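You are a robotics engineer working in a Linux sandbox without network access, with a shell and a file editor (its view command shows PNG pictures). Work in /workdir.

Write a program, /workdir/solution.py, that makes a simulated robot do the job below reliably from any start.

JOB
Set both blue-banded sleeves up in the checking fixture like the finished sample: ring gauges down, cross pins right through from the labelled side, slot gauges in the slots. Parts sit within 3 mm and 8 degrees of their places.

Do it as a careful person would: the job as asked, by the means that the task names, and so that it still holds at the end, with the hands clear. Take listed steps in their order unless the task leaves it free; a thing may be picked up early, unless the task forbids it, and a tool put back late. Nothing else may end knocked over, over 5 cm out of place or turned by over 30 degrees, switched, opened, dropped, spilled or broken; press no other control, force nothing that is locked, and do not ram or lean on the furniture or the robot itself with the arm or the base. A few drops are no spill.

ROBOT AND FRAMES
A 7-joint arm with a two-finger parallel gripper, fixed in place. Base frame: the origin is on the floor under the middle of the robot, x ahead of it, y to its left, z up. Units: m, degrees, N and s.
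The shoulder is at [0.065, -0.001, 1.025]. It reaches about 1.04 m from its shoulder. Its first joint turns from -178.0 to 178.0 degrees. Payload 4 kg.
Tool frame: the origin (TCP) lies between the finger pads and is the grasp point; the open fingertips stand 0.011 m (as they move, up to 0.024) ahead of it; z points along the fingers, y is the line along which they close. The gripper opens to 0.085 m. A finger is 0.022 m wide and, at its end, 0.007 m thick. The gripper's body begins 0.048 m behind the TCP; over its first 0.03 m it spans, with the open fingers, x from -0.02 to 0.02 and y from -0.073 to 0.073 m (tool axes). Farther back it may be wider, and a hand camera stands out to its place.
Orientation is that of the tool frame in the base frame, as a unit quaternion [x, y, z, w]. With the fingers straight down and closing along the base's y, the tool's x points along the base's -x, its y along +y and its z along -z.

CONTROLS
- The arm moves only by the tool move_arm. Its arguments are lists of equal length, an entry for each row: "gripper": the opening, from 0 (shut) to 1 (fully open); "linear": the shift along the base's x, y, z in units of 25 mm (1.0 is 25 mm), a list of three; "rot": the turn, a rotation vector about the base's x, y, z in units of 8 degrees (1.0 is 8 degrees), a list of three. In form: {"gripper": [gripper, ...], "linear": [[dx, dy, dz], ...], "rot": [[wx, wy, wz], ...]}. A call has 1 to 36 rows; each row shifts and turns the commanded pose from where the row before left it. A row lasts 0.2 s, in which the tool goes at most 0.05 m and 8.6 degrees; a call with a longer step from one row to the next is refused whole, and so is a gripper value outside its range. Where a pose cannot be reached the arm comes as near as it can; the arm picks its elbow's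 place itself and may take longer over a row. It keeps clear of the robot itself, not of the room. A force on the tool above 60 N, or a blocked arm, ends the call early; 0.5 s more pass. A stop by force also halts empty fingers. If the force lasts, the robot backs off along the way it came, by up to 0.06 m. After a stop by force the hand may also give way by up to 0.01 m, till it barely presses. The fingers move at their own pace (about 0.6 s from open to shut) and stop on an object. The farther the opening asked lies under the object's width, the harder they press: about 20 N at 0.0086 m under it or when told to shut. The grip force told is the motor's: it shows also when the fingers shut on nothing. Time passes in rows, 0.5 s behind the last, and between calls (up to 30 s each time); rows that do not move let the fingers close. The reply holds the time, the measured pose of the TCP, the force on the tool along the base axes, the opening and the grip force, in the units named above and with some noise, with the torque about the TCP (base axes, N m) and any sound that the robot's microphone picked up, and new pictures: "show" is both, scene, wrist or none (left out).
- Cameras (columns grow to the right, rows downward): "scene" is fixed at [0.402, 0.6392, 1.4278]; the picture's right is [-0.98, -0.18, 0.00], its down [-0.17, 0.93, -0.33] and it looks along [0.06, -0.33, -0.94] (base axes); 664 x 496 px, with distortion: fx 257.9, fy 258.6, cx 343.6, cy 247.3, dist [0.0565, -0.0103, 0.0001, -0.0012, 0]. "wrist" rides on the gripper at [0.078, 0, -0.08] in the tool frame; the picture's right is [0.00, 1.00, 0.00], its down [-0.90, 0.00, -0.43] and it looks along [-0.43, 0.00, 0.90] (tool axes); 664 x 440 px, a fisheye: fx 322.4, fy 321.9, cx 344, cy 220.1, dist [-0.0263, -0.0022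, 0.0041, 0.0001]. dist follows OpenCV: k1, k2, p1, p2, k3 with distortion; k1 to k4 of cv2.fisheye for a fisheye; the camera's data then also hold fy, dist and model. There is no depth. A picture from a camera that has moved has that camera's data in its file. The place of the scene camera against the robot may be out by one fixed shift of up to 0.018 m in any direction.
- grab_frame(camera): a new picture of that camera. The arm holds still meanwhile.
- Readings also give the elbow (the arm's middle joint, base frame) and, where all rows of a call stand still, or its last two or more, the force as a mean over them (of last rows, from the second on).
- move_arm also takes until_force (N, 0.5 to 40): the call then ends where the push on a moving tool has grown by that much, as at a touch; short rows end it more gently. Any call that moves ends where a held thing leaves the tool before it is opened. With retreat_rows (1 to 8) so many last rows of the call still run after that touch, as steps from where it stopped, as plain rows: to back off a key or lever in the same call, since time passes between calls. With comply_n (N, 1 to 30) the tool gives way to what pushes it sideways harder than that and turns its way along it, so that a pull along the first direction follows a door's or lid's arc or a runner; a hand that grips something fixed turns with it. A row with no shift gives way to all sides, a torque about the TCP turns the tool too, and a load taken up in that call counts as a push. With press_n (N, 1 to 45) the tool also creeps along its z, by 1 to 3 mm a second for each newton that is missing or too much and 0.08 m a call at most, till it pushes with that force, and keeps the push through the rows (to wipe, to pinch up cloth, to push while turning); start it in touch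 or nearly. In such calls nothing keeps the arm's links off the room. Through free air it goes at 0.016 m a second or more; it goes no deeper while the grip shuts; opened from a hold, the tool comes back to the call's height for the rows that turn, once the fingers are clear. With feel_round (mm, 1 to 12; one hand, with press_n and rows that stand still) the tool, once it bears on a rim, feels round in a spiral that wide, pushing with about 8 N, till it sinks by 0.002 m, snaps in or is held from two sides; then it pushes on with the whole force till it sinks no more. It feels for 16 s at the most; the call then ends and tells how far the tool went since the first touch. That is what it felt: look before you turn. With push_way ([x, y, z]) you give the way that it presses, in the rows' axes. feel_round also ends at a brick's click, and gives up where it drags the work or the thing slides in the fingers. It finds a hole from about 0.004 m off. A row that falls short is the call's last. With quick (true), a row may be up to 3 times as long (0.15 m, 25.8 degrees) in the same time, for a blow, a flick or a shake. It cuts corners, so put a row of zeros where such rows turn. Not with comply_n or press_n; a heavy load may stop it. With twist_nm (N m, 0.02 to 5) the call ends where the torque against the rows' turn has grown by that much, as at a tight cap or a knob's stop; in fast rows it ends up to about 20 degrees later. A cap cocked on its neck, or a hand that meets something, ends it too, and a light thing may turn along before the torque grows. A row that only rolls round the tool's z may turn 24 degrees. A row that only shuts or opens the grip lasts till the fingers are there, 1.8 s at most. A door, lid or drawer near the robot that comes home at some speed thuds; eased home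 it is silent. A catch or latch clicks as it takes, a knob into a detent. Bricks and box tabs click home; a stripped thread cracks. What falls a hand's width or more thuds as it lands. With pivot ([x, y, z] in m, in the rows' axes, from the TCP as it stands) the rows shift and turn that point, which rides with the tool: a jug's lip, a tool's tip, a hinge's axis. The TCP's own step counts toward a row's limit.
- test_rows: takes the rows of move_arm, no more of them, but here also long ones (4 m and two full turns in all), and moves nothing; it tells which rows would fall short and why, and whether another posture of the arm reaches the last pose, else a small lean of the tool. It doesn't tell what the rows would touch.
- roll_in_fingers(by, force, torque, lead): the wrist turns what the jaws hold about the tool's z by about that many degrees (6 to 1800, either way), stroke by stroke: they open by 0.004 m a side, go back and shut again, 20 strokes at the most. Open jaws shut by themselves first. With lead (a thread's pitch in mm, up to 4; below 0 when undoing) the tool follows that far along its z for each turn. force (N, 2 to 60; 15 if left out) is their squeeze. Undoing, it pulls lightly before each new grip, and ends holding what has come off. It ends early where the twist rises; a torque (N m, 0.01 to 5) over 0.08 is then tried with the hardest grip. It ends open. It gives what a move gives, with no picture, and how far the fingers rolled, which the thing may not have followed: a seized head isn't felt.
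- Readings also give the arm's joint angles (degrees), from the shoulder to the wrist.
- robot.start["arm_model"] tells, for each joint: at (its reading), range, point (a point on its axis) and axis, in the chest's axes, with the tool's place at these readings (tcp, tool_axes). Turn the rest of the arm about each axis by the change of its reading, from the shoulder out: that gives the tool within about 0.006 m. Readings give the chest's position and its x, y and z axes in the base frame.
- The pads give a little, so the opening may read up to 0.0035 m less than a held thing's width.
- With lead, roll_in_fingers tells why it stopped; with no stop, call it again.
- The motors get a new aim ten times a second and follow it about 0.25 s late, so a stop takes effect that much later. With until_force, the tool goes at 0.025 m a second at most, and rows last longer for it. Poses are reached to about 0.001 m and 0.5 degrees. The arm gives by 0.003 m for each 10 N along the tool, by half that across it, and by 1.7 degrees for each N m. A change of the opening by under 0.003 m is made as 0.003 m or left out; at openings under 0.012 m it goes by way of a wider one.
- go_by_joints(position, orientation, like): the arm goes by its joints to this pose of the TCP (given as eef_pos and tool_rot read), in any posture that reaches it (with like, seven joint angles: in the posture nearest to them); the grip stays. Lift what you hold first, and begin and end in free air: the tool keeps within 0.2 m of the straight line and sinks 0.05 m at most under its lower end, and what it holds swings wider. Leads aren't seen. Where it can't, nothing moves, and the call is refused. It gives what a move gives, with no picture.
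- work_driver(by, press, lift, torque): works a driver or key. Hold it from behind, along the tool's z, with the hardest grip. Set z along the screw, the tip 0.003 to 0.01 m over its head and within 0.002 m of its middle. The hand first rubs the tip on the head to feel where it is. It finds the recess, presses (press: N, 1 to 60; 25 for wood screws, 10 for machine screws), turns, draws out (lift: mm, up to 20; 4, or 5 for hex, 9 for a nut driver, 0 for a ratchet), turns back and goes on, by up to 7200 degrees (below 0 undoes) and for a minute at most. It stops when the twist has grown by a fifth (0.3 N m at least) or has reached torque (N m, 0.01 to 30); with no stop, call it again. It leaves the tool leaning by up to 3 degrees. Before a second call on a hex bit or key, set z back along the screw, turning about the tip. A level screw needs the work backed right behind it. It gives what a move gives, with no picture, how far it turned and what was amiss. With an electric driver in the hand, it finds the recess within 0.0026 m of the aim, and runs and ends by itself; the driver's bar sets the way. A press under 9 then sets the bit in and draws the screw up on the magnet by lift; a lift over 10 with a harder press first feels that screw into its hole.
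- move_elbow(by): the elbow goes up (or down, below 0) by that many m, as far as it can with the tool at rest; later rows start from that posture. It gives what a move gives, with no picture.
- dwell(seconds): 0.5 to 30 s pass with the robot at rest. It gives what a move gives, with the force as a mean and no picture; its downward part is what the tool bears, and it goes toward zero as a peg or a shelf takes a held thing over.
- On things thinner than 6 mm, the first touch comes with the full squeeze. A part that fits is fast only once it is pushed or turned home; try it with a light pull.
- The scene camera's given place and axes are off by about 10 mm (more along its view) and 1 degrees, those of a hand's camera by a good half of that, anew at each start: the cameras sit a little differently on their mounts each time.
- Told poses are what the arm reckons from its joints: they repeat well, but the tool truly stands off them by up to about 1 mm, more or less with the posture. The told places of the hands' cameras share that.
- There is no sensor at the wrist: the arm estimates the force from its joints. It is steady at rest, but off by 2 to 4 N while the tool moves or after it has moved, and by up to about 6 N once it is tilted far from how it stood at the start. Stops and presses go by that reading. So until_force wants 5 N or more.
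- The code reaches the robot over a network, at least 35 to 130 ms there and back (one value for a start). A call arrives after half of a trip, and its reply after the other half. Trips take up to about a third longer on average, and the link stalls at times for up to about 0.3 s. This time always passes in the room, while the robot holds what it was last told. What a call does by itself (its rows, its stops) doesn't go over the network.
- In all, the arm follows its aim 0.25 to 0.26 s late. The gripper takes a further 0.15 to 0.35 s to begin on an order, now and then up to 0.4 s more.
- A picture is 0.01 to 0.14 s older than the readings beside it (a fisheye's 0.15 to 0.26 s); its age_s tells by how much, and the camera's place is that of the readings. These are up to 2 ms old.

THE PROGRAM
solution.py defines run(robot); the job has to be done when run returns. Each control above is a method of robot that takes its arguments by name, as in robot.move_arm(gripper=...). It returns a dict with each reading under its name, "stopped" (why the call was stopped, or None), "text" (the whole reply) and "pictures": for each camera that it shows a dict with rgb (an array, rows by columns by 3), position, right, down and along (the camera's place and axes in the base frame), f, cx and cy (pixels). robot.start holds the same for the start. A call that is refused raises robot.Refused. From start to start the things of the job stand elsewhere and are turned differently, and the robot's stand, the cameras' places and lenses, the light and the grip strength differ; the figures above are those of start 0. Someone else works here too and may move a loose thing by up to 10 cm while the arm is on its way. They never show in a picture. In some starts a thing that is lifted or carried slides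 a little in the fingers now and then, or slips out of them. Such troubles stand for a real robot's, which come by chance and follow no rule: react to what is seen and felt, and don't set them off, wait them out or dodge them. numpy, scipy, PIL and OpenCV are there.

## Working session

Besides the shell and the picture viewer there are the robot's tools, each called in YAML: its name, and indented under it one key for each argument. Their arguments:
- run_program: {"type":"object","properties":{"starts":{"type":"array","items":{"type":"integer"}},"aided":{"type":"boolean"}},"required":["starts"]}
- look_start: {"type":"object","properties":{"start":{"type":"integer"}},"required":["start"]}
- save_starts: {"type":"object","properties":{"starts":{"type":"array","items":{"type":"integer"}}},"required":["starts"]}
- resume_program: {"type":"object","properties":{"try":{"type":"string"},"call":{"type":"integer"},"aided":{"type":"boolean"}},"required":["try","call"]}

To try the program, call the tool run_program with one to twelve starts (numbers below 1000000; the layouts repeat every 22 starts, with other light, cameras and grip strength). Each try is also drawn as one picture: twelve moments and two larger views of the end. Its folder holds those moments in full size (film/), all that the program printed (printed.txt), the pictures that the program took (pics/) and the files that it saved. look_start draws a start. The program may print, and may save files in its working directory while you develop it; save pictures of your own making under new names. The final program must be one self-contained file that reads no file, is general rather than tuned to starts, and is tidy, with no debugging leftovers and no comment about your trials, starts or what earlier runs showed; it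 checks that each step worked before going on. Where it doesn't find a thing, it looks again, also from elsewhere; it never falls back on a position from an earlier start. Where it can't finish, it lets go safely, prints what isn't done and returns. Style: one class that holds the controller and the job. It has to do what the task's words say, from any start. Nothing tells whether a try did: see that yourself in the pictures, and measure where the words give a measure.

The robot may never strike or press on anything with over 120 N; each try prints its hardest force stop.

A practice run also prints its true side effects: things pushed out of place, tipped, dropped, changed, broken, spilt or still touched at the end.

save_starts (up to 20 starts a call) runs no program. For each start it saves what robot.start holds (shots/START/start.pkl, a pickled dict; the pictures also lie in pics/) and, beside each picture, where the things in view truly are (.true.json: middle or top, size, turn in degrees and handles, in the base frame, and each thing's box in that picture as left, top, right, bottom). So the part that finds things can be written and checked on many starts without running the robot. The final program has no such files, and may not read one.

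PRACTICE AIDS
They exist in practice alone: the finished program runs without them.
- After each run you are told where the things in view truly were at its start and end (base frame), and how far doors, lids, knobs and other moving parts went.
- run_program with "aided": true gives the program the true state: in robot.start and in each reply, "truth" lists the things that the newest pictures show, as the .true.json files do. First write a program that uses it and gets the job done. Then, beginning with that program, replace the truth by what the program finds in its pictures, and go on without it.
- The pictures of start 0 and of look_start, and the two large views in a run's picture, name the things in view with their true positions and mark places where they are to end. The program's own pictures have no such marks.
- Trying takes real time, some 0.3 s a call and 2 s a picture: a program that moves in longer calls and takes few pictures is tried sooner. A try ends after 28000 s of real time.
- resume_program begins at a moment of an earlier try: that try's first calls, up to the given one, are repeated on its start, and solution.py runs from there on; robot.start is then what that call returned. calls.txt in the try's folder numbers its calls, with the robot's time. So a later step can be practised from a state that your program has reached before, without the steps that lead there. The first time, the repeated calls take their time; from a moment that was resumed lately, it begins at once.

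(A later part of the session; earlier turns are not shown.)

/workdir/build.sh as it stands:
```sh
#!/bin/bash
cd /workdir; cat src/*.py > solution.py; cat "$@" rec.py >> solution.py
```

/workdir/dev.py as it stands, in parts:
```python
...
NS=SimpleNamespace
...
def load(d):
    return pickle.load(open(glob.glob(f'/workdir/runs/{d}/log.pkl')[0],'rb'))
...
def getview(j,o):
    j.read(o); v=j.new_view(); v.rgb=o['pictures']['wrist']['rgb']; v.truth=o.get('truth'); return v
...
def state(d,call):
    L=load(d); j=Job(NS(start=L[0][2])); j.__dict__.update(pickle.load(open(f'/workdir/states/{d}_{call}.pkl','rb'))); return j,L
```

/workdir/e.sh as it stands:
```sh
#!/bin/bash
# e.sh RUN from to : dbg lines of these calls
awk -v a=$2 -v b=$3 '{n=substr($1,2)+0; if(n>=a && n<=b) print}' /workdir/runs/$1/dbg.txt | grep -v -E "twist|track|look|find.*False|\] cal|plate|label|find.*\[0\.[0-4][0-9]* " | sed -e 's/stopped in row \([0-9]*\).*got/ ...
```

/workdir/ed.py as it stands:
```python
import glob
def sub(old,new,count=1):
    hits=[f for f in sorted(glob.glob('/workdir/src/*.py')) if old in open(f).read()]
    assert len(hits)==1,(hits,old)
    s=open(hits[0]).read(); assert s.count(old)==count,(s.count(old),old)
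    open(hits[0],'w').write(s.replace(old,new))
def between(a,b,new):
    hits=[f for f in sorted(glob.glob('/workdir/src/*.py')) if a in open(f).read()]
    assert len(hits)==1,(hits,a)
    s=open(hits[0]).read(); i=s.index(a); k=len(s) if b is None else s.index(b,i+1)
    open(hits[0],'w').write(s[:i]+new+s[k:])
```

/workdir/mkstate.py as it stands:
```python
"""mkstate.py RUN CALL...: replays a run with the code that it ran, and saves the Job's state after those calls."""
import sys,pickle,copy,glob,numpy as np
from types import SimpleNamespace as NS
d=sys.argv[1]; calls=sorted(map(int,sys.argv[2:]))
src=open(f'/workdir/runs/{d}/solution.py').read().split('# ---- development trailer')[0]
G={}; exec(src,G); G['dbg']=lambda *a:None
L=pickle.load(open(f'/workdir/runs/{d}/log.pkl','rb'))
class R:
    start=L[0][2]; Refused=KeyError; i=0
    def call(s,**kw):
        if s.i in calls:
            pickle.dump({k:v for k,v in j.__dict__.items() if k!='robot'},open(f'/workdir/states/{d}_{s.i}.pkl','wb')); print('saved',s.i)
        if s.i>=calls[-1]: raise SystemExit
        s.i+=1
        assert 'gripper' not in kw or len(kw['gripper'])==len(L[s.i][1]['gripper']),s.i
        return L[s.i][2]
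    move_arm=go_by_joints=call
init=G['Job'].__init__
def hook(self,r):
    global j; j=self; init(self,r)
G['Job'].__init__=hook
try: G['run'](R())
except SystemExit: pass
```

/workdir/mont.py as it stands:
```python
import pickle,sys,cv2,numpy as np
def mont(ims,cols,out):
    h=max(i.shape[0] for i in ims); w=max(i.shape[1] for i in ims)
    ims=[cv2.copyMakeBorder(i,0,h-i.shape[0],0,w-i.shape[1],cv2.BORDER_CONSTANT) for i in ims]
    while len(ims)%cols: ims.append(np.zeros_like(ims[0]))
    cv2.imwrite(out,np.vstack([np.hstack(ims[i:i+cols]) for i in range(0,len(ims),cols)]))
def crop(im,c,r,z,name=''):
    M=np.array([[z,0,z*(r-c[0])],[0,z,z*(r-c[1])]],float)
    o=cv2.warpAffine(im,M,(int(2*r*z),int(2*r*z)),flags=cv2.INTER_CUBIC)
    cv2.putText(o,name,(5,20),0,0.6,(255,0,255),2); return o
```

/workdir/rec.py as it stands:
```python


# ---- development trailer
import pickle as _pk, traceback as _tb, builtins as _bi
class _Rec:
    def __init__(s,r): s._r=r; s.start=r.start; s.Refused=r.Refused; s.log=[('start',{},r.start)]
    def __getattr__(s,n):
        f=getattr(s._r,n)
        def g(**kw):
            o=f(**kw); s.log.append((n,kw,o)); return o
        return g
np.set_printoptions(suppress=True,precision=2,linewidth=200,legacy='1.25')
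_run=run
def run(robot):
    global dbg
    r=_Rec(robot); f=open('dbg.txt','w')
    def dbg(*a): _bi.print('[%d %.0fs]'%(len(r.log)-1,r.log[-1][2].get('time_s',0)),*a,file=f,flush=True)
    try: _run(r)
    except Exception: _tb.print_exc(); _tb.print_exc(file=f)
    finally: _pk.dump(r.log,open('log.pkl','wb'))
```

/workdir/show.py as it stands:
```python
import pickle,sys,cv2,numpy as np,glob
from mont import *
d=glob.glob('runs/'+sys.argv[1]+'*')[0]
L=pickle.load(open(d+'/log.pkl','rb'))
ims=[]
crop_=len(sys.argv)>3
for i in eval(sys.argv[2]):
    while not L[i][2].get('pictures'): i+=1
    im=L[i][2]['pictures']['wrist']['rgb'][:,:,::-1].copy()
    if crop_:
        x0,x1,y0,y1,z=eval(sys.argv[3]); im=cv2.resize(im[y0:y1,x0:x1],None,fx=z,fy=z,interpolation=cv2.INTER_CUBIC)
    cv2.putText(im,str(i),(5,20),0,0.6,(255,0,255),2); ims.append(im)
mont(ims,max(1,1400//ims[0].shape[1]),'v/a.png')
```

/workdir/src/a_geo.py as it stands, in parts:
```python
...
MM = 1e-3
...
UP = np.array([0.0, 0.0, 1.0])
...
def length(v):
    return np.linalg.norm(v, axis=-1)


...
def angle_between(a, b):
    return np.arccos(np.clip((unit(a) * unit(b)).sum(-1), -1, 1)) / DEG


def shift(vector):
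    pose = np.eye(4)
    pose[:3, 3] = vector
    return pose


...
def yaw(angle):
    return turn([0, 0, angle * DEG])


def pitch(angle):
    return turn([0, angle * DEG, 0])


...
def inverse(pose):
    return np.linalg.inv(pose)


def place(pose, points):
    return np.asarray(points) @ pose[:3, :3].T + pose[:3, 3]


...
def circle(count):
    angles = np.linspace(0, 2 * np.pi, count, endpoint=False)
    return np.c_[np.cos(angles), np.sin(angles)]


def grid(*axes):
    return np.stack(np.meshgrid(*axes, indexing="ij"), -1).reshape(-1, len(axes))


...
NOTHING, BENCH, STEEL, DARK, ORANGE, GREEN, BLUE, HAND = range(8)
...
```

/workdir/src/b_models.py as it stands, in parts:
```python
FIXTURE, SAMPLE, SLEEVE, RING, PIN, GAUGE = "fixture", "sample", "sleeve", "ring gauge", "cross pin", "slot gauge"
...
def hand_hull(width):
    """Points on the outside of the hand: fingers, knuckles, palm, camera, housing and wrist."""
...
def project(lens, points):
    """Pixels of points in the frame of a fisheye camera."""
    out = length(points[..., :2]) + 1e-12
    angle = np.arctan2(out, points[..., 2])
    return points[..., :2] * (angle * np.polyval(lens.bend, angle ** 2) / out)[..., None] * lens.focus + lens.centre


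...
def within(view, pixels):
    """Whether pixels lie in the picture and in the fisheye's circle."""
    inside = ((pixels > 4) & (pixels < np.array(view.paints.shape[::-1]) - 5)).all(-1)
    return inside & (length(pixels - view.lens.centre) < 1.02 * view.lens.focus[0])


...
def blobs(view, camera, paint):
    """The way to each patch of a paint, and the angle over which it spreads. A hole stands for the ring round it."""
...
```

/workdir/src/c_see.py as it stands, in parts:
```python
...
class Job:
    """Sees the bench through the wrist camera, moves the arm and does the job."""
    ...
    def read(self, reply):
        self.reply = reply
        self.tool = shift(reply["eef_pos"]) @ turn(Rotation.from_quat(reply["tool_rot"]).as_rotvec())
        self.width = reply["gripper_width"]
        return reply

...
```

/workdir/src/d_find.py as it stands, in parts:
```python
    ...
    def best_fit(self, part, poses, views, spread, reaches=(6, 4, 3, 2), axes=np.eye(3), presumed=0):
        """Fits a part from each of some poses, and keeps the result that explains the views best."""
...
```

```bash
cd /workdir; for s in 2 7 9; do echo == $s; grep -A4 -E "FORGET" runs/022_start$s/dbg.txt | grep -E "FORGET|track|fixture" | sed -e 's/  */ /g' -e 's/\(\.[0-9][0-9]\)[0-9]*/\1/g' | cut -c1-110; done; ./e.sh 022_start2 22 110 | grep -E "plan|put down|TROUBLE|stopped|find" | cut -c1-110
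```

```text
== 2
[125 320s] FORGET ('sleeve', 'right') [ 19.04 -71.05 0. -0. 0. 17.62]
[127 325s] track 384 0.08 [-1.23 -1.52 -0.97]
[173 417s] FORGET ('ring gauge', 'right') [67.04 67.04 0. 0. -0. -4.02]
[175 422s] track 333 0.08 [ 2.7 -0.23 2.16]
[195 462s] FORGET ('cross pin', 'left') [64.19 37.06 0. 0. 0. 10.7 ]
[197 468s] track 215 0.10 [ 0.03 -0.1 -1.78]
[237 552s] FORGET ('slot gauge', 'left') [-66.31 17.77 0. -0. -0. -6.09]
[239 557s] track 312 0.18 [-0.82 -1.79 2.8 ]
== 7
[47 118s] FORGET ('sleeve', 'right') [ 19.04 -71.05 0. -0. -0. 17.62]
[49 125s] track 333 0.20 [-0.24 -2.47 1.23]
[84 200s] FORGET ('ring gauge', 'right') [67.04 67.04 0. -0. 0. -4.02]
[87 213s] track 321 0.15 [-0.11 0.35 0.52]
[105 257s] FORGET ('cross pin', 'left') [64.19 37.06 0. 0. -0. 10.7 ]
[107 261s] track 200 0.24 [ 0.16 0.25 -2.6 ]
[147 344s] FORGET ('slot gauge', 'left') [-66.31 17.77 0. 0. 0. -6.09]
[149 349s] track 307 0.20 [-0.34 0.82 0.13]
== 9
[47 123s] FORGET ('sleeve', 'right') [ 19.04 -71.05 0. -0. 0. 17.62]
[49 128s] track 363 0.19 [-3.11 -0.28 1.41]
[83 199s] FORGET ('ring gauge', 'right') [67.04 67.04 0. -0. 0. -4.02]
[85 206s] track 205 0.12 [-0.51 1.07 -0.16]
[105 248s] FORGET ('cross pin', 'left') [64.19 37.06 0. -0. -0. 10.7 ]
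[107 256s] track 207 0.21 [-0.29 0.39 -3.04]
[142 327s] FORGET ('slot gauge', 'left') [-66.31 17.77 0. 0. -0. -6.09]
[144 332s] track 313 0.20 [-0.15 0.48 -0.23]
[24] find sample [469.91 740.86 734.74] [ 0. -0. 1.] [0.63 0.87] True True
[24] find sleeve [529.49 53.7 734.74] [-0. -0. 1.] [0.73 0.49] True True
[24] find sleeve [514.76 640.29 734.74] [ 0. -0. 1.] [0.7 0.47] True True
[24] find ring gauge [569.46 264.55 734.74] [ 0. -0. 1.] [0.88 0.79] True True
[24] find ring gauge [616.31 465.09 734.74] [0. 0. 1.] [0.85 0.76] True True
[24] find cross pin [397.74 551.61 743.34] [-0.91 -0.41 -0. ] [0.64 0.86] True True
[24] find cross pin [332.47 389.13 743.34] [-0.31 -0.95 -0. ] [0.7 0.77] True True
[24] find slot gauge [366.17 662.82 734.74] [ 0. -0. 1.] [0.79 0.86] True True
[24] find slot gauge [427.37 93.89 734.74] [-0. -0. 1.] [0.76 0.84] True True
[24] plan sleeve 1.3 3.4 open 0.056 0.042 lean 20.0 heading 55.0
[32] TROUBLE a sleeve slipped out of the fingers
[38] find sleeve [490.64 587.77 752.37] [ 0.3 0.95 -0.01] [0.82 0.79] True True
[38] plan sleeve 9.8 89.8 open 0.056 0.014 lean 33.0 heading 68.0
[44] plan sleeve 9.8 89.8 open 0.056 0.014 lean 33.0 heading 68.0
[44] drag plan 3.383 [60 20] [ 0.02 -0.04 0. ]
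[44] plan sleeve 9.8 89.8 open 0.056 0.014 lean 33.0 heading 68.0
[50] TROUBLE a sleeve has to be taken another way
[50] put down 36.719 30 30.005 slope 0.184
[52] stopped r14 [-0.44 0.33 3.59]
[62] find sleeve [491.68 183.45 752.55] [-0.71 0.71 -0. ] [0.81 0.82] True True
[62] plan sleeve 14.8 17.1 open 0.056 0.042 lean 60.0 heading -45.0
[68] plan sleeve 14.8 17.1 open 0.056 0.042 lean 60.0 heading -45.0
[68] drag plan 0.099 [30 0] [ 0.03 -0.03 0. ]
[68] plan sleeve 10.2 18.8 open 0.056 0.042 lean 55.0 heading -45.0
[72] stopped r13 [ 0.49 -0.36 12.17]
[72] TROUBLE a sleeve could not be reached with the fingers
[78] find sleeve [491.68 183.55 752.48] [-0.7 0.71 0. ] [0.8 0.8] True True
[78] plan sleeve 21.2 23.5 open 0.056 0.042 lean 60.0 heading -45.0
[84] plan sleeve 21.1 23.5 open 0.056 0.042 lean 60.0 heading -45.0
[84] drag plan 0.133 [30 0] [ 0.03 -0.03 0. ]
[84] plan sleeve 14.3 22.2 open 0.056 0.042 lean 55.0 heading -45.0
[88] TROUBLE a sleeve had to be drawn clear
[94] find sleeve [516.91 156.94 752.22] [-0.7 0.72 -0. ] [0.82 0.8 ] True True
[94] plan sleeve 11.9 18.5 open 0.056 0.042 lean 50.0 heading -46.0
[100] plan sleeve 11.9 18.5 open 0.056 0.042 lean 50.0 heading -46.0
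[100] drag plan 0.121 [15 0] [-0.04 0.02 0. ]
[100] plan sleeve 5.9 17.2 open 0.056 0.042 lean 40.0 heading 134.0
```

```bash
cd /workdir && cat > t_touch.py <<'EOF'
from dev import *
L=load('022_start2'); j=Job(NS(start=L[0][2])); j.read(L[72][2])
print(L[72][2]['force'],L[72][2]['ft_torque'],L[72][2]['text'][:200]); print(L[70][2]['force'],L[70][2]['ft_torque'])
print(j.tool.round(3)); 
F=shift([.45,.37,.735])@yaw(-90)
for x in (-50,50): print('post top in tool frame',(place(inverse(j.tool),place(F,[x*MM,0,.066]))*1000).round())
for x in (-95,95):
  for y in (-35,35): print('plate corner',(place(inverse(j.tool),place(F,[x*MM,y*MM,.016]))*1000).round())
print('lowest hull',(place(j.tool,hand_hull(.056))[:,2].min()-.735)*1000)
EOF
python t_touch.py; ls runs/022_start2/film; sed -n 70,74p runs/022_start2/calls.txt
```

```text
[0.0, -0.6, 2.7] [0.26, 0.13, -0.39] time_s: 189.0
eef_pos: [0.4563, 0.219, 0.7756]
tool_rot: [0.799, -0.337, 0.46, 0.189]
force: [0.0, -0.6, 2.7]
ft_torque: [0.26, 0.13, -0.39]
gripper_width: 0.0563
grip_force: 0.0
joint angles: [88.5, 
[1.7, 0.5, 0.0] [0.18, 0.21, -0.33]
[[ 0.35 -0.71  0.61  0.46]
 [-0.36 -0.7  -0.61  0.22]
 [ 0.86 -0.01 -0.51  0.78]
 [ 0.    0.    0.    1.  ]]
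post top in tool frame [ -54. -137. -140.]
post top in tool frame [-17. -67. -79.]
plate corner [-125. -143. -163.]
plate corner [-101. -193. -121.]
plate corner [-56. -10. -47.]
plate corner [-32. -60.  -4.]
lowest hull 19.9592166846293
00_0s.png
01_28s.png
02_53s.png
03_93s.png
04_117s.png
05_154s.png
06_211s.png
07_270s.png
08_337s.png
09_440s.png
10_549s.png
11_643s.png
70 184.9 s move_arm
71 185.8 s move_arm
72 189.0 s move_arm
73 193.8 s move_arm
74 194.7 s move_arm
```

```bash
cd /workdir && python - <<'EOF'
from ed import *
between('''        grid((-20, 0, 20), (-70, -35, 0, 35, 70), [-52]),''','''

def grip_turn''','''        grid((-20, 0, 20), np.linspace(-70, 70, 7), (-52, -85)),
        grid((55, 85, 112), np.linspace(-45, 45, 5), (-62, -110)),
        grid((-85, -60), np.linspace(-38, 38, 4), (-105, -132, -160)),
        *(np.c_[np.interp(z, (-130, -68), (48, 40)) * circle(12), np.full(12, z)] for z in range(-200, -67, 33))])
''')
EOF
python -c "
from dev import *
h=hand_hull(.05); print(len(h)); print(np.unique((h[:,2]*1000).round()))"; timeout 500 python t_turn.py | tail -n +2 | cut -c1-200 | grep -v -E "pin|ring"; ./build.sh
```

```text
178
[-200. -167. -160. -134. -132. -110. -105. -101.  -85.  -68.  -62.  -52.  -22.   13.   20.]
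[ 0.4  -0.    0.74]
slot gauge -13 0 slope -13 h21 c14 t65 | -> 84 drop -0 | slope 90 h21 c0 t1 | SEAT
slot gauge -13 90 slope -13 h21 c11 t62 | -> 84 drop -0 | slope 90 h21 c0 t1 | SEAT
slot gauge -13 180 slope -13 h9 c0 t80 | -> -4 drop -0 | slope -13 h21 c14 t65 | -> 82 drop -0 | slope 90 h21 c0 t1 | SEAT
slot gauge -13 270 slope -13 h21 c11 t62 | -> 84 drop -0 | slope 90 h21 c0 t1 | SEAT
slot gauge -90 0 slope -90 h9 c2 t83 | -> -2 drop -0 | slope -13 h21 c11 t62 | -> 84 drop -0 | slope 90 h21 c0 t1 | SEAT
slot gauge 44 0 slope 44 h21 c4 t5 | SEAT
slot gauge 44 90 slope 44 h21 c4 t5 | SEAT
slot gauge 44 180 slope 44 h21 c3 t54 | -> 84 drop -0 | slope 90 h21 c0 t1 | SEAT
slot gauge 44 270 slope 44 h21 c4 t5 | SEAT
sleeve 0 0 slope 0 h42 c3 t13 | SEAT
sleeve 0 90 slope 0 h42 c9 t14 | SEAT
sleeve 0 180 slope 0 h14 c3 t84 | -> -4 drop -0 | slope 0 h42 c5 t15 | SEAT
sleeve 0 270 slope 0 h42 c9 t14 | SEAT
sleeve -90 0 slope -90 h14 c2 t86 | -> -2 drop -0 | slope 0 h42 c8 t15 | SEAT
[0.73 0.19 0.74]
slot gauge -13 0 slope -13 h9 c12 t92 | -> 0 drop -0 | slope -13 h21 c11 t63 | -> 84 drop -0 | slope 90 h21 c0 t1 | SEAT
slot gauge -13 90 slope -13 h9 c4 t84 | -> -2 drop -0 | slope -13 h21 c12 t63 | -> 84 drop -0 | slope 90 h21 c0 t1 | SEAT
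slot gauge -13 180 slope -13 h9 c9 t89 | -> 68 drop 2 | slope 90 h21 c0 t1 | SEAT
slot gauge -13 270 slope -13 h21 c18 t69 | -> 87 drop -0 | slope 90 h21 c0 t1 | SEAT
sleeve 0 0 slope 0 h29 c27 t107 | -> -0 drop -0 | slope 0 h42 c9 t14 | SEAT
sleeve 0 90 slope 0 h42 c62 t72 | SEAT
sleeve 0 180 slope 0 h42 c24 t34 | SEAT
sleeve 0 270 slope 0 h42 c8 t17 | SEAT
```

run_program:
  starts: [44,45,47,48,49,52,54,56,57,59]

```text
start 44: the program ran to its end; ended at 454 s after 220 calls; force stops 0; side effects: none; picture: runs/023_start44/film.png
truly, at the start (base frame, m): ring gauge middle [0.498, 0.533, 0.744], turned -131.0 degrees; blue-banded sleeve middle [0.594, 0.659, 0.764], turned 119.0 degrees; cross pin middle [0.437, 0.398, 0.743], turned 143.0 degrees; slot gauge middle [0.413, 0.577, 0.75], turned 73.0 degrees; ring gauge middle [0.737, 0.265, 0.744], turned -157.0 degrees; blue-banded sleeve middle [0.446, 0.023, 0.764], turned 140.0 degrees; cross pin middle [0.468, 0.279, 0.743], turned 12.0 degrees; slot gauge middle [0.501, 0.118, 0.75], turned -57.0 degrees; checking fixture middle [0.55, 0.37, 0.768], turned -90.0 degrees; bore plug middle [0.695, 0.15, 0.753], turned 180.0 degrees; bore plug middle [0.715, 0.185, 0.753], turned 180.0 degrees; pulse button middle [0.805, 0.242, 0.81], slid to -0.0 (shut 0.0, open 0.004)
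truly, at the end (base frame, m): ring gauge middle [0.55, 0.42, 0.76], turned -132.0 degrees; blue-banded sleeve middle [0.55, 0.42, 0.78], turned 179.0 degrees; cross pin middle [0.536, 0.421, 0.788], turned -92.0 degrees; slot gauge middle [0.55, 0.42, 0.817], turned -2.0 degrees; ring gauge middle [0.551, 0.32, 0.76], turned -8.0 degrees; blue-banded sleeve middle [0.55, 0.32, 0.78], turned 179.0 degrees; cross pin middle [0.535, 0.32, 0.788], turned -90.0 degrees; slot gauge middle [0.55, 0.32, 0.817], turned -3.0 degrees; checking fixture middle [0.55, 0.37, 0.768], turned -90.0 degrees; bore plug middle [0.695, 0.15, 0.753], turned 180.0 degrees; bore plug middle [0.715, 0.185, 0.753], turned 180.0 degrees; pulse button middle [0.805, 0.242, 0.81], slid to -0.0 (shut 0.0, open 0.004)
truly, parts that move: pulse button slides from 0 (shut) to 4 (open) mm: -0 at the start, -0 to -0 on the way, -0 at the end; demagnetiser power switch turns from 0 (shut) to 60 (open) degrees: 0 at the start, 0 to 0 on the way, 0 at the end; comparator head slides from 0 (shut) to 42 (open) mm: 0.3 at the start, 0.3 to 0.3 on the way, 0.3 at the end; vice jaw slides from 0 (shut) to 36 (open) mm: 0 at the start, 0 to 0 on the way, 0 at the end; vice crank turns from 0 (shut) to 3240 (open) degrees: 0 at the start, 0 to 0 on the way, 0 at the end; parts scale tare button slides from 0 (shut) to 2 (open) mm: -0 at the start, -0 to -0 on the way, -0 at the end; comparator power button slides from 0 (shut) to 4 (open) mm: -0 at the start, -0 to -0 on the way, -0 at the end; comparator zero button slides from 0 (shut) to 4 (open) mm: -0 at the start, -0 to -0 on the way, -0 at the end
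Both sleeves are set up.

start 45: the program ran to its end; ended at 390 s after 195 calls; force stops 0; side effects: none; picture: runs/023_start45/film.png
truly, at the start (base frame, m): ring gauge middle [0.615, 0.433, 0.744], turned 42.0 degrees; blue-banded sleeve middle [0.37, 0.485, 0.764], turned 156.0 degrees; cross pin middle [0.495, 0.28, 0.743], turned 173.0 degrees; slot gauge middle [0.464, 0.403, 0.75], turned -146.0 degrees; ring gauge middle [0.683, 0.22, 0.744], turned 120.0 degrees; blue-banded sleeve middle [0.762, 0.051, 0.764], turned 88.0 degrees; cross pin middle [0.562, 0.147, 0.743], turned -145.0 degrees; slot gauge middle [0.656, 0.121, 0.75], turned -101.0 degrees; checking fixture middle [0.587, 0.332, 0.768], turned -45.0 degrees
truly, at the end (base frame, m): ring gauge middle [0.551, 0.368, 0.76], turned 42.0 degrees; blue-banded sleeve middle [0.551, 0.368, 0.78], turned 135.0 degrees; cross pin middle [0.541, 0.357, 0.788], turned -45.0 degrees; slot gauge middle [0.434, 0.478, 0.75], turned -154.0 degrees; ring gauge middle [0.622, 0.297, 0.76], turned 121.0 degrees; blue-banded sleeve middle [0.622, 0.297, 0.78], turned 135.0 degrees; cross pin middle [0.611, 0.286, 0.788], turned -45.0 degrees; slot gauge middle [0.656, 0.121, 0.75], turned -101.0 degrees; comparator head middle [1.07, 0.363, 0.922], slid to 0.0003 (shut 0.0, open 0.042); bore plug middle [0.845, 0.279, 0.753], turned -135.0 degrees; bore plug middle [0.834, 0.318, 0.753], turned -135.0 degrees; pulse button middle [0.858, 0.422, 0.81], slid to -0.0 (shut 0.0, open 0.004); setting master middle [1.025, 0.12, 0.765], turned -135.0 degrees; demagnetiser power switch middle [0.911, 0.475, 0.816], turned to 0.0 degrees (shut 0.0, open 60.0); comparator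 power button middle [1.13, 0.273, 0.79], slid to -0.0 (shut 0.0, open 0.004); comparator zero button middle [1.17, 0.234, 0.79], slid to -0.0 (shut 0.0, open 0.004)
truly, parts that move: pulse button slides from 0 (shut) to 4 (open) mm: -0 at the start, -0 to -0 on the way, -0 at the end; demagnetiser power switch turns from 0 (shut) to 60 (open) degrees: 0 at the start, 0 to 0 on the way, 0 at the end; vice jaw slides from 0 (shut) to 36 (open) mm: 0 at the start, 0 to 0 on the way, 0 at the end; vice crank turns from 0 (shut) to 3240 (open) degrees: 0 at the start, 0 to 0 on the way, 0 at the end; comparator head slides from 0 (shut) to 42 (open) mm: 0.3 at the start, 0.3 to 0.3 on the way, 0.3 at the end; comparator power button slides from 0 (shut) to 4 (open) mm: -0 at the start, -0 to -0 on the way, -0 at the end; parts scale tare button slides from 0 (shut) to 2 (open) mm: -0 at the start, -0 to -0 on the way, -0 at the end; comparator zero button slides from 0 (shut) to 4 (open) mm: -0 at the start, -0 to -0 on the way, -0 at the end
Trouble: a slot gauge slipped out of the fingers.
Giving up: a slot gauge was not found.
Not done: left slot gauge, right slot gauge.

start 47: the program ran to its end; ended at 462 s after 233 calls; force stops 0; side effects: none; picture: runs/023_start47/film.png
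truly, at the start (base frame, m): ring gauge middle [0.466, 0.553, 0.744], turned 39.0 degrees; blue-banded sleeve middle [0.318, 0.611, 0.764], turned 38.0 degrees; cross pin middle [0.476, 0.324, 0.743], turned 162.0 degrees; slot gauge middle [0.316, 0.474, 0.75], turned -78.0 degrees; ring gauge middle [0.663, 0.324, 0.744], turned -51.0 degrees; blue-banded sleeve middle [0.77, 0.228, 0.764], turned 64.0 degrees; cross pin middle [0.596, 0.255, 0.743], turned -19.0 degrees; slot gauge middle [0.676, 0.239, 0.75], turned -46.0 degrees
truly, at the end (base frame, m): ring gauge middle [0.516, 0.474, 0.76], turned 38.0 degrees; blue-banded sleeve middle [0.517, 0.473, 0.78], turned 44.0 degrees; cross pin middle [0.505, 0.463, 0.788], turned -45.0 degrees; slot gauge middle [0.517, 0.473, 0.817], turned -137.0 degrees; ring gauge middle [0.587, 0.404, 0.76], turned -52.0 degrees; blue-banded sleeve middle [0.587, 0.403, 0.78], turned 45.0 degrees; cross pin middle [0.576, 0.392, 0.788], turned -44.0 degrees; slot gauge middle [0.587, 0.403, 0.817], turned -46.0 degrees; checking fixture middle [0.552, 0.438, 0.768], turned -45.0 degrees; bore plug middle [0.81, 0.385, 0.753], turned -135.0 degrees; bore plug middle [0.799, 0.424, 0.753], turned -135.0 degrees; pulse button middle [0.822, 0.528, 0.81], slid to -0.0 (shut 0.0, open 0.004)
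truly, parts that move: pulse button slides from 0 (shut) to 4 (open) mm: -0 at the start, -0 to -0 on the way, -0 at the end; demagnetiser power switch turns from 0 (shut) to 60 (open) degrees: 0 at the start, 0 to 0 on the way, 0 at the end; vice jaw slides from 0 (shut) to 36 (open) mm: 0 at the start, 0 to 0 on the way, 0 at the end; vice crank turns from 0 (shut) to 3240 (open) degrees: 0 at the start, 0 to 0 on the way, 0 at the end; comparator head slides from 0 (shut) to 42 (open) mm: 0.3 at the start, 0.3 to 0.3 on the way, 0.3 at the end; comparator power button slides from 0 (shut) to 4 (open) mm: -0 at the start, -0 to -0 on the way, -0 at the end; comparator zero button slides from 0 (shut) to 4 (open) mm: -0 at the start, -0 to -0 on the way, -0 at the end
Both sleeves are set up.

start 48: the program ran to its end; ended at 405 s after 201 calls; force stops 0; side effects: none; picture: runs/023_start48/film.png
truly, at the start (base frame, m): ring gauge middle [0.435, 0.306, 0.744], turned -41.0 degrees; blue-banded sleeve middle [0.488, 0.483, 0.764], turned -82.0 degrees; cross pin middle [0.507, 0.197, 0.743], turned -27.0 degrees; slot gauge middle [0.343, 0.36, 0.75], turned -86.0 degrees; ring gauge middle [0.774, 0.134, 0.744], turned -21.0 degrees; blue-banded sleeve middle [0.867, -0.028, 0.764], turned -107.0 degrees; cross pin middle [0.617, 0.054, 0.743], turned -145.0 degrees; slot gauge middle [0.768, -0.088, 0.75], turned 133.0 degrees; checking fixture middle [0.622, 0.226, 0.768], turned -45.0 degrees
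truly, at the end (base frame, m): ring gauge middle [0.588, 0.262, 0.76], turned -41.0 degrees; blue-banded sleeve middle [0.587, 0.262, 0.78], turned -134.0 degrees; cross pin middle [0.576, 0.251, 0.788], turned -45.0 degrees; slot gauge middle [0.587, 0.262, 0.817], turned -135.0 degrees; ring gauge middle [0.657, 0.191, 0.76], turned -21.0 degrees; blue-banded sleeve middle [0.658, 0.192, 0.78], turned -44.0 degrees; cross pin middle [0.646, 0.18, 0.788], turned -45.0 degrees; slot gauge middle [0.658, 0.191, 0.817], turned 46.0 degrees; checking fixture middle [0.622, 0.226, 0.768], turned -45.0 degrees; bore plug middle [0.88, 0.173, 0.753], turned -135.0 degrees; bore plug middle [0.87, 0.212, 0.753], turned -135.0 degrees; pulse button middle [0.893, 0.316, 0.81], slid to -0.0 (shut 0.0, open 0.004)
truly, parts that move: pulse button slides from 0 (shut) to 4 (open) mm: -0 at the start, -0 to -0 on the way, -0 at the end; vice jaw slides from 0 (shut) to 36 (open) mm: 0 at the start, 0 to 0 on the way, 0 at the end; demagnetiser power switch turns from 0 (shut) to 60 (open) degrees: 0 at the start, 0 to 0 on the way, 0 at the end; vice crank turns from 0 (shut) to 3240 (open) degrees: 0 at the start, 0 to 0 on the way, 0 at the end; comparator head slides from 0 (shut) to 42 (open) mm: 0.3 at the start, 0.3 to 0.3 on the way, 0.3 at the end; comparator power button slides from 0 (shut) to 4 (open) mm: -0 at the start, -0 to -0 on the way, -0 at the end; comparator zero button slides from 0 (shut) to 4 (open) mm: -0 at the start, -0 to -0 on the way, -0 at the end; parts scale tare button slides from 0 (shut) to 2 (open) mm: -0 at the start, -0 to -0 on the way, -0 at the end
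Trouble: a sleeve is no longer where it was.
Trouble: a slot gauge slipped out of the fingers.
Both sleeves are set up.

start 49: the program ran to its end; ended at 352 s after 185 calls; force stops 0; side effects: none; picture: runs/023_start49/film.png
truly, at the start (base frame, m): ring gauge middle [0.426, 0.585, 0.744], turned -158.0 degrees; blue-banded sleeve middle [0.353, 0.635, 0.764], turned -126.0 degrees; cross pin middle [0.411, 0.481, 0.743], turned 46.0 degrees; slot gauge middle [0.383, 0.427, 0.75], turned 67.0 degrees; ring gauge middle [0.758, 0.325, 0.744], turned 55.0 degrees; blue-banded sleeve middle [0.633, 0.273, 0.764], turned -127.0 degrees; cross pin middle [0.513, 0.328, 0.743], turned -42.0 degrees; slot gauge middle [0.578, 0.245, 0.75], turned 47.0 degrees
truly, at the end (base frame, m): ring gauge middle [0.517, 0.474, 0.76], turned -158.0 degrees; blue-banded sleeve middle [0.517, 0.474, 0.78], turned -136.0 degrees; cross pin middle [0.505, 0.463, 0.788], turned -45.0 degrees; slot gauge middle [0.517, 0.473, 0.817], turned 134.0 degrees; ring gauge middle [0.587, 0.403, 0.76], turned 70.0 degrees; blue-banded sleeve middle [0.587, 0.403, 0.78], turned -134.0 degrees; cross pin middle [0.577, 0.392, 0.788], turned -43.0 degrees; slot gauge middle [0.587, 0.404, 0.817], turned 47.0 degrees; checking fixture middle [0.551, 0.439, 0.768], turned -45.0 degrees; bore plug middle [0.81, 0.386, 0.753], turned -135.0 degrees; bore plug middle [0.799, 0.424, 0.753], turned -135.0 degrees; pulse button middle [0.822, 0.528, 0.81], slid to -0.0 (shut 0.0, open 0.004)
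truly, parts that move: pulse button slides from 0 (shut) to 4 (open) mm: -0 at the start, -0 to -0 on the way, -0 at the end; demagnetiser power switch turns from 0 (shut) to 60 (open) degrees: 0 at the start, 0 to 0 on the way, 0 at the end; vice jaw slides from 0 (shut) to 36 (open) mm: 0 at the start, 0 to 0 on the way, 0 at the end; vice crank turns from 0 (shut) to 3240 (open) degrees: 0 at the start, 0 to 0 on the way, 0 at the end; comparator head slides from 0 (shut) to 42 (open) mm: 0.3 at the start, 0.3 to 0.3 on the way, 0.3 at the end
Both sleeves are set up.

start 52: the program ran to its end; ended at 366 s after 190 calls; force stops 0; side effects: none; picture: runs/023_start52/film.png
truly, at the start (base frame, m): ring gauge middle [0.484, 0.543, 0.744], turned -9.0 degrees; blue-banded sleeve middle [0.352, 0.512, 0.764], turned 44.0 degrees; cross pin middle [0.505, 0.342, 0.743], turned 72.0 degrees; slot gauge middle [0.392, 0.394, 0.75], turned 108.0 degrees; ring gauge middle [0.695, 0.29, 0.744], turned -35.0 degrees; blue-banded sleeve middle [0.859, 0.193, 0.764], turned -122.0 degrees; cross pin middle [0.586, 0.252, 0.743], turned 168.0 degrees; slot gauge middle [0.801, 0.153, 0.75], turned -14.0 degrees; checking fixture middle [0.587, 0.403, 0.768], turned -45.0 degrees; bore plug middle [0.845, 0.35, 0.753], turned -135.0 degrees
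truly, at the end (base frame, m): ring gauge middle [0.552, 0.439, 0.76], turned -9.0 degrees; blue-banded sleeve middle [0.552, 0.439, 0.78], turned 45.0 degrees; cross pin middle [0.54, 0.427, 0.788], turned -46.0 degrees; slot gauge middle [0.552, 0.438, 0.817], turned 135.0 degrees; ring gauge middle [0.623, 0.368, 0.76], turned -35.0 degrees; blue-banded sleeve middle [0.622, 0.368, 0.78], turned -134.0 degrees; cross pin middle [0.611, 0.357, 0.788], turned -45.0 degrees; slot gauge middle [0.622, 0.368, 0.817], turned 45.0 degrees; checking fixture middle [0.587, 0.403, 0.768], turned -45.0 degrees; bore plug middle [0.845, 0.35, 0.753], turned -135.0 degrees; bore plug middle [0.834, 0.389, 0.753], turned -135.0 degrees; pulse button middle [0.858, 0.493, 0.81], slid to -0.0 (shut 0.0, open 0.004)
truly, parts that move: pulse button slides from 0 (shut) to 4 (open) mm: -0 at the start, -0 to -0 on the way, -0 at the end; demagnetiser power switch turns from 0 (shut) to 60 (open) degrees: 0 at the start, 0 to 0 on the way, 0 at the end; vice jaw slides from 0 (shut) to 36 (open) mm: 0 at the start, 0 to 0 on the way, 0 at the end; vice crank turns from 0 (shut) to 3240 (open) degrees: 0 at the start, 0 to 0 on the way, 0 at the end; comparator head slides from 0 (shut) to 42 (open) mm: 0.3 at the start, 0.3 to 0.3 on the way, 0.3 at the end; comparator power button slides from 0 (shut) to 4 (open) mm: -0 at the start, -0 to -0 on the way, -0 at the end; comparator zero button slides from 0 (shut) to 4 (open) mm: -0 at the start, -0 to -0 on the way, -0 at the end; parts scale tare button slides from 0 (shut) to 2 (open) mm: -0 at the start, -0 to -0 on the way, -0 at the end
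Both sleeves are set up.

start 54: the program ran to its end; ended at 373 s after 183 calls; force stops 0; side effects: none; picture: runs/023_start54/film.png
truly, at the start (base frame, m): ring gauge middle [0.556, 0.447, 0.744], turned 0.0 degrees; blue-banded sleeve middle [0.398, 0.688, 0.764], turned 134.0 degrees; cross pin middle [0.305, 0.524, 0.743], turned 130.0 degrees; slot gauge middle [0.436, 0.612, 0.75], turned 125.0 degrees; ring gauge middle [0.49, 0.338, 0.744], turned -133.0 degrees; blue-banded sleeve middle [0.312, 0.237, 0.764], turned -138.0 degrees; cross pin middle [0.264, 0.356, 0.743], turned 106.0 degrees; slot gauge middle [0.402, 0.133, 0.75], turned 178.0 degrees; bore plug middle [0.545, 0.2, 0.753], turned 180.0 degrees; bore plug middle [0.565, 0.235, 0.753], turned 180.0 degrees; pulse button middle [0.655, 0.292, 0.81], slid to -0.0 (shut 0.0, open 0.004); comparator head middle [0.763, 0.1, 0.922], slid to 0.0003 (shut 0.0, open 0.042); setting master middle [0.56, -0.04, 0.765], turned 180.0 degrees; demagnetiser power switch middle [0.73, 0.292, 0.816], turned to 0.0 degrees (shut 0.0, open 60.0); checking fixture middle [0.4, 0.42, 0.768], turned -90.0 degrees; comparator power button middle [0.742, -0.006, 0.79], slid to -0.0 (shut 0.0, open 0.004)
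truly, at the end (base frame, m): ring gauge middle [0.4, 0.47, 0.76], turned 0.0 degrees; blue-banded sleeve middle [0.4, 0.47, 0.78], turned 90.0 degrees; cross pin middle [0.385, 0.47, 0.788], turned -90.0 degrees; slot gauge middle [0.4, 0.47, 0.817], turned -180.0 degrees; ring gauge middle [0.4, 0.37, 0.76], turned 122.0 degrees; blue-banded sleeve middle [0.401, 0.37, 0.78], turned -91.0 degrees; cross pin middle [0.386, 0.37, 0.788], turned -91.0 degrees; slot gauge middle [0.401, 0.37, 0.817], turned 177.0 degrees; checking fixture middle [0.4, 0.42, 0.768], turned -90.0 degrees; bore plug middle [0.545, 0.2, 0.753], turned 180.0 degrees; bore plug middle [0.565, 0.235, 0.753], turned 180.0 degrees; pulse button middle [0.655, 0.292, 0.81], slid to -0.0 (shut 0.0, open 0.004)
truly, parts that move: pulse button slides from 0 (shut) to 4 (open) mm: -0 at the start, -0 to -0 on the way, -0 at the end; comparator head slides from 0 (shut) to 42 (open) mm: 0.3 at the start, 0.3 to 0.3 on the way, 0.3 at the end; demagnetiser power switch turns from 0 (shut) to 60 (open) degrees: 0 at the start, 0 to 0 on the way, 0 at the end; comparator power button slides from 0 (shut) to 4 (open) mm: -0 at the start, -0 to -0 on the way, -0 at the end; vice jaw slides from 0 (shut) to 36 (open) mm: 0 at the start, 0 to 0 on the way, 0 at the end; vice crank turns from 0 (shut) to 3240 (open) degrees: 0 at the start, 0 to 0 on the way, 0 at the end
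Both sleeves are set up.

start 56: the program ran to its end; ended at 376 s after 203 calls; force stops 0; side effects: none; picture: runs/023_start56/film.png
truly, at the start (base frame, m): ring gauge middle [0.517, 0.49, 0.744], turned 85.0 degrees; blue-banded sleeve middle [0.344, 0.389, 0.764], turned 24.0 degrees; cross pin middle [0.465, 0.318, 0.743], turned -22.0 degrees; slot gauge middle [0.398, 0.485, 0.75], turned 46.0 degrees; ring gauge middle [0.69, 0.417, 0.744], turned 86.0 degrees; blue-banded sleeve middle [0.75, 0.057, 0.764], turned -107.0 degrees; cross pin middle [0.619, 0.088, 0.743], turned 17.0 degrees; slot gauge middle [0.622, 0.183, 0.75], turned 73.0 degrees; checking fixture middle [0.587, 0.332, 0.768], turned -45.0 degrees
truly, at the end (base frame, m): ring gauge middle [0.552, 0.368, 0.76], turned 84.0 degrees; blue-banded sleeve middle [0.552, 0.368, 0.78], turned 46.0 degrees; cross pin middle [0.541, 0.357, 0.788], turned -44.0 degrees; slot gauge middle [0.553, 0.368, 0.817], turned 46.0 degrees; ring gauge middle [0.623, 0.297, 0.76], turned -124.0 degrees; blue-banded sleeve middle [0.623, 0.297, 0.78], turned -45.0 degrees; cross pin middle [0.611, 0.286, 0.788], turned -44.0 degrees; slot gauge middle [0.623, 0.297, 0.817], turned 134.0 degrees; checking fixture middle [0.587, 0.332, 0.768], turned -45.0 degrees; bore plug middle [0.845, 0.279, 0.753], turned -135.0 degrees; bore plug middle [0.834, 0.318, 0.753], turned -135.0 degrees; pulse button middle [0.858, 0.422, 0.81], slid to -0.0 (shut 0.0, open 0.004)
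truly, parts that move: pulse button slides from 0 (shut) to 4 (open) mm: -0 at the start, -0 to -0 on the way, -0 at the end; demagnetiser power switch turns from 0 (shut) to 60 (open) degrees: 0 at the start, 0 to 0 on the way, 0 at the end; vice jaw slides from 0 (shut) to 36 (open) mm: 0 at the start, 0 to 0 on the way, 0 at the end; vice crank turns from 0 (shut) to 3240 (open) degrees: 0 at the start, 0 to 0 on the way, 0 at the end; comparator head slides from 0 (shut) to 42 (open) mm: 0.3 at the start, 0.3 to 0.3 on the way, 0.3 at the end
Both sleeves are set up.

start 57: the program ran to its end; ended at 483 s after 241 calls; force stops 0; side effects: none; picture: runs/023_start57/film.png
truly, at the start (base frame, m): ring gauge middle [0.681, 0.37, 0.744], turned 65.0 degrees; blue-banded sleeve middle [0.477, 0.449, 0.764], turned -49.0 degrees; cross pin middle [0.459, 0.236, 0.743], turned -28.0 degrees; slot gauge middle [0.418, 0.349, 0.75], turned 127.0 degrees; ring gauge middle [0.739, 0.099, 0.744], turned 31.0 degrees; blue-banded sleeve middle [0.905, 0.057, 0.764], turned -117.0 degrees; cross pin middle [0.615, 0.028, 0.743], turned -169.0 degrees; slot gauge middle [0.807, -0.008, 0.75], turned -146.0 degrees; checking fixture middle [0.622, 0.226, 0.768], turned -45.0 degrees
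truly, at the end (base frame, m): ring gauge middle [0.587, 0.261, 0.76], turned -159.0 degrees; blue-banded sleeve middle [0.587, 0.262, 0.78], turned -44.0 degrees; cross pin middle [0.577, 0.252, 0.788], turned -44.0 degrees; slot gauge middle [0.588, 0.262, 0.817], turned 136.0 degrees; ring gauge middle [0.658, 0.191, 0.76], turned 31.0 degrees; blue-banded sleeve middle [0.658, 0.191, 0.78], turned -42.0 degrees; cross pin middle [0.647, 0.18, 0.788], turned -42.0 degrees; slot gauge middle [0.658, 0.19, 0.817], turned -132.0 degrees; checking fixture middle [0.622, 0.226, 0.768], turned -45.0 degrees; bore plug middle [0.88, 0.173, 0.753], turned -135.0 degrees; bore plug middle [0.87, 0.212, 0.753], turned -135.0 degrees; pulse button middle [0.893, 0.316, 0.81], slid to -0.0 (shut 0.0, open 0.004)
truly, parts that move: pulse button slides from 0 (shut) to 4 (open) mm: -0 at the start, -0 to -0 on the way, -0 at the end; demagnetiser power switch turns from 0 (shut) to 60 (open) degrees: 0 at the start, 0 to 0 on the way, 0 at the end; vice jaw slides from 0 (shut) to 36 (open) mm: 0 at the start, 0 to 0 on the way, 0 at the end; vice crank turns from 0 (shut) to 3240 (open) degrees: 0 at the start, 0 to 0 on the way, 0 at the end; comparator head slides from 0 (shut) to 42 (open) mm: 0.3 at the start, 0.3 to 0.3 on the way, 0.3 at the end; comparator power button slides from 0 (shut) to 4 (open) mm: -0 at the start, -0 to -0 on the way, -0 at the end; comparator zero button slides from 0 (shut) to 4 (open) mm: -0 at the start, -0 to -0 on the way, -0 at the end
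Trouble: a sleeve was not gripped properly.
Trouble: a slot gauge slipped out of the fingers.
Both sleeves are set up.

start 59: the program ran to its end; ended at 399 s after 197 calls; force stops 0; side effects: none; picture: runs/023_start59/film.png
truly, at the start (base frame, m): ring gauge middle [0.127, 0.689, 0.744], turned -176.0 degrees; blue-banded sleeve middle [-0.006, 0.427, 0.764], turned -18.0 degrees; cross pin middle [0.118, 0.517, 0.743], turned 79.0 degrees; slot gauge middle [0.015, 0.357, 0.75], turned 36.0 degrees; ring gauge middle [0.47, 0.497, 0.744], turned -29.0 degrees; blue-banded sleeve middle [0.497, 0.413, 0.764], turned -99.0 degrees; cross pin middle [0.439, 0.401, 0.743], turned 166.0 degrees; slot gauge middle [0.561, 0.398, 0.75], turned 117.0 degrees
truly, at the end (base frame, m): ring gauge middle [0.23, 0.501, 0.76], turned -71.0 degrees; blue-banded sleeve middle [0.23, 0.501, 0.78], turned 0.0 degrees; cross pin middle [0.231, 0.485, 0.788], turned 0.0 degrees; slot gauge middle [0.23, 0.501, 0.817], turned 0.0 degrees; ring gauge middle [0.33, 0.5, 0.76], turned -29.0 degrees; blue-banded sleeve middle [0.33, 0.5, 0.78], turned -89.0 degrees; cross pin middle [0.33, 0.484, 0.788], turned 0.0 degrees; slot gauge middle [0.329, 0.5, 0.817], turned -180.0 degrees; checking fixture middle [0.28, 0.5, 0.768], turned 0.0 degrees; bore plug middle [0.5, 0.645, 0.753], turned -90.0 degrees; bore plug middle [0.465, 0.665, 0.753], turned -90.0 degrees; pulse button middle [0.408, 0.755, 0.81], slid to -0.0 (shut 0.0, open 0.004)
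truly, parts that move: pulse button slides from 0 (shut) to 4 (open) mm: -0 at the start, -0 to -0 on the way, -0 at the end; demagnetiser power switch turns from 0 (shut) to 60 (open) degrees: 0 at the start, 0 to 0 on the way, 0 at the end; vice jaw slides from 0 (shut) to 36 (open) mm: 0 at the start, 0 to 0 on the way, 0 at the end; vice crank turns from 0 (shut) to 3240 (open) degrees: 0 at the start, 0 to 0 on the way, 0 at the end; comparator head slides from 0 (shut) to 42 (open) mm: 0.3 at the start, 0.3 to 0.3 on the way, 0.3 at the end
Both sleeves are set up.
```

```bash
cd /workdir; awk '{n=substr($1,2)+0; if(n>=125) print}' runs/023_start45/dbg.txt | grep -E "find|TROUBLE" | sed -e 's/  */ /g' | cut -c1-120 | head -24; N=$(grep slipped runs/023_start45/dbg.txt | sed 's/^\[\([0-9]*\).*/\1/'); echo $N; python show.py 023_start45 "[$N+1,$N+3,$N+5,$N+11]" "(100,600,20,380,1.3)"
```

```text
[134 276s] TROUBLE a slot gauge slipped out of the fingers
[166 330s] find slot gauge [776.49 705.43 757.25] [-0.4 0.45 -0.8 ] [0.49 0.35] False True
[166 330s] find slot gauge [766.66 729.79 736.21] [-0. 0. 1.] [0.28 0.45] True True
[166 330s] find slot gauge [764.83 712.58 736.21] [-0. -0. 1.] [0.37 0.28] True True
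[166 330s] find slot gauge [769.68 708.34 736.21] [ 0. -0. 1.] [0.38 0.18] True True
[166 330s] find slot gauge [769.74 708.29 736.21] [ 0. -0. 1.] [0.38 0.18] True True
[166 330s] find slot gauge [742.64 709.89 762.01] [ 1. -0.08 0.02] [0.36 0.21] False True
[182 362s] find slot gauge [442.08 486.14 763.41] [-0.33 -0.35 -0.88] [0.46 0.28] True True
134
```

View /workdir/v/a.png

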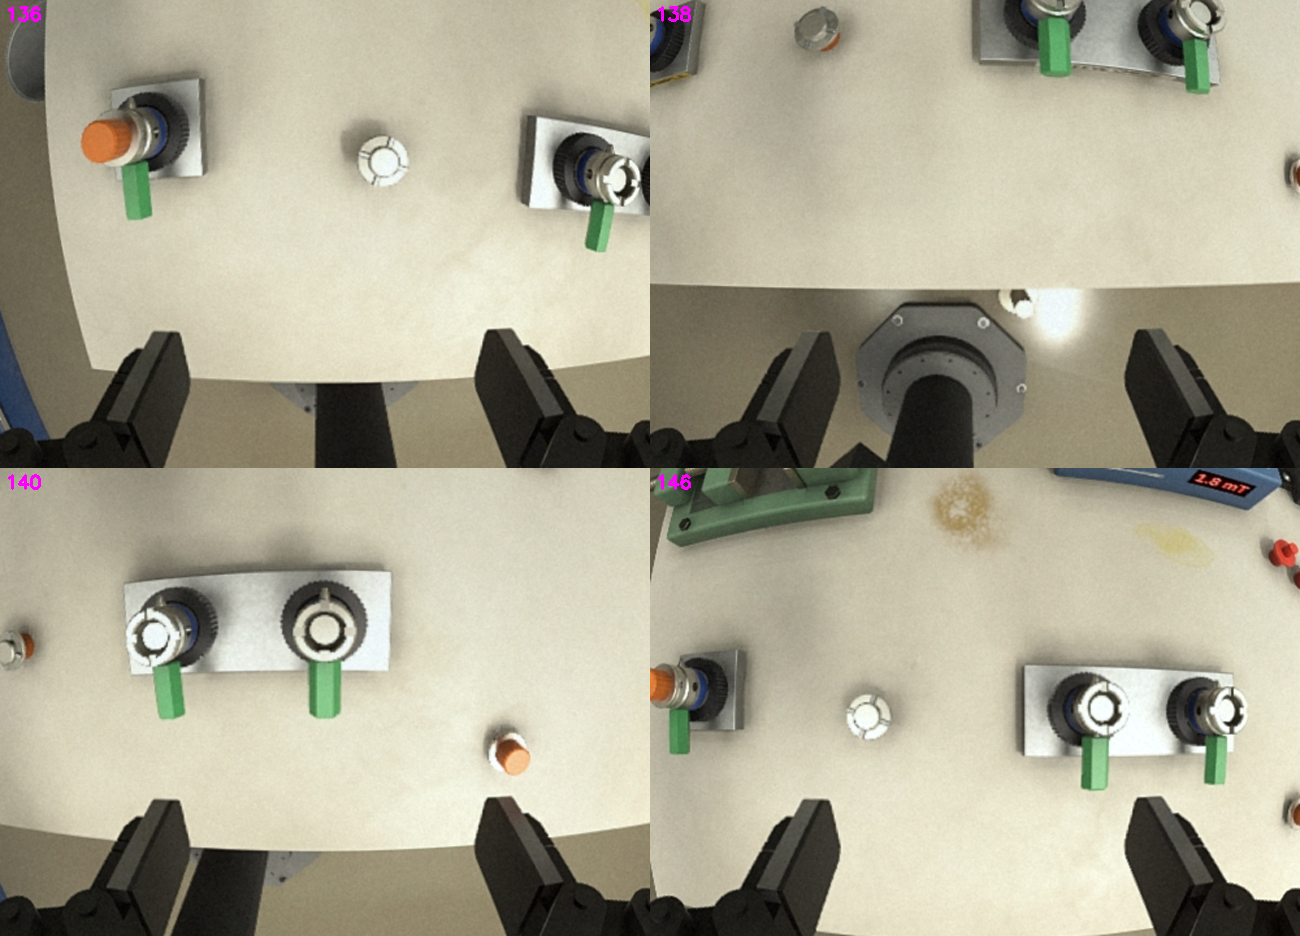

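```bash
cd /workdir && python mkstate.py 023_start45 134 135 >/dev/null 2>&1; cat > t_up.py <<'EOF'
from dev import *
j,L=state('023_start45',135)
true=np.array([.434,.478,.745])
calls=[i for i in range(135,len(L)) if L[i][2].get('pictures')]
for i in calls:
    v=getview(j,L[i][2]); cam=v.tool@j.mount; far=length(true-cam[:3,3])
    px=project(v.lens,place(inverse(cam),true))
    if not within(v,px): continue
    out=[]
    for way,spread in blobs(v,cam,ORANGE):
        miss=length(cam[:3,3]+way*far-true)
        if miss<0.03: out.append((round(miss*1000,1),round(far*spread/0.016,2)))
    part=NS(kind=GAUGE,pose=shift([.434,.478,j.bench+.031])@pitch(180)); j.best_fit(part,[part.pose],[v],on_the_level)
    print(i,'angle',angle_between(true-cam[:3,3],-UP).round(),'far',far.round(2),out,round(part.support,2),round(part.likeness,2))
EOF
python t_up.py | sed 's/np.float64//g'
```

```text
136 angle 10.0 far 0.29 [] 0.81 0.0
138 angle 29.0 far 0.33 [((10.9), (0.51))] 0.73 0.33
140 angle 42.0 far 0.39 [((8.0), (0.73))] 0.71 0.6
142 angle 30.0 far 0.37 [((11.5), (0.44))] 0.71 0.27
144 angle 10.0 far 0.33 [] 0.76 0.0
146 angle 14.0 far 0.33 [] 0.79 0.0
148 angle 33.0 far 0.38 [((10.2), (0.56))] 0.69 0.49
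150 angle 47.0 far 0.47 [((7.2), (0.71))] 0.81 0.61
152 angle 56.0 far 0.58 [((5.1), (0.72))] 0.0 0.0
156 angle 29.0 far 0.37 [] 0.62 0.0
158 angle 23.0 far 0.35 [] 0.69 0.0
160 angle 32.0 far 0.38 [] 0.0 0.0
162 angle 44.0 far 0.45 [((8.1), (0.68))] 0.72 0.58
164 angle 53.0 far 0.54 [((5.4), (0.7))] 0.0 0.0
168 angle 44.0 far 0.45 [((8.0), (0.66))] 0.72 0.52
170 angle 30.0 far 0.37 [((10.6), (0.47))] 0.72 0.26
172 angle 20.0 far 0.34 [] 0.61 0.0
174 angle 29.0 far 0.37 [((10.8), (0.5))] 0.75 0.35
176 angle 44.0 far 0.44 [((7.9), (0.71))] 0.82 0.6
178 angle 54.0 far 0.54 [((5.6), (0.71))] 0.0 0.0
184 angle 14.0 far 0.33 [] 0.73 0.0
186 angle 10.0 far 0.33 [] 0.78 0.0
188 angle 28.0 far 0.36 [((11.5), (0.39))] 0.72 0.2
190 angle 42.0 far 0.43 [((8.1), (0.68))] 0.74 0.55
192 angle 52.0 far 0.52 [((6.0), (0.71))] 0.0 0.0
```

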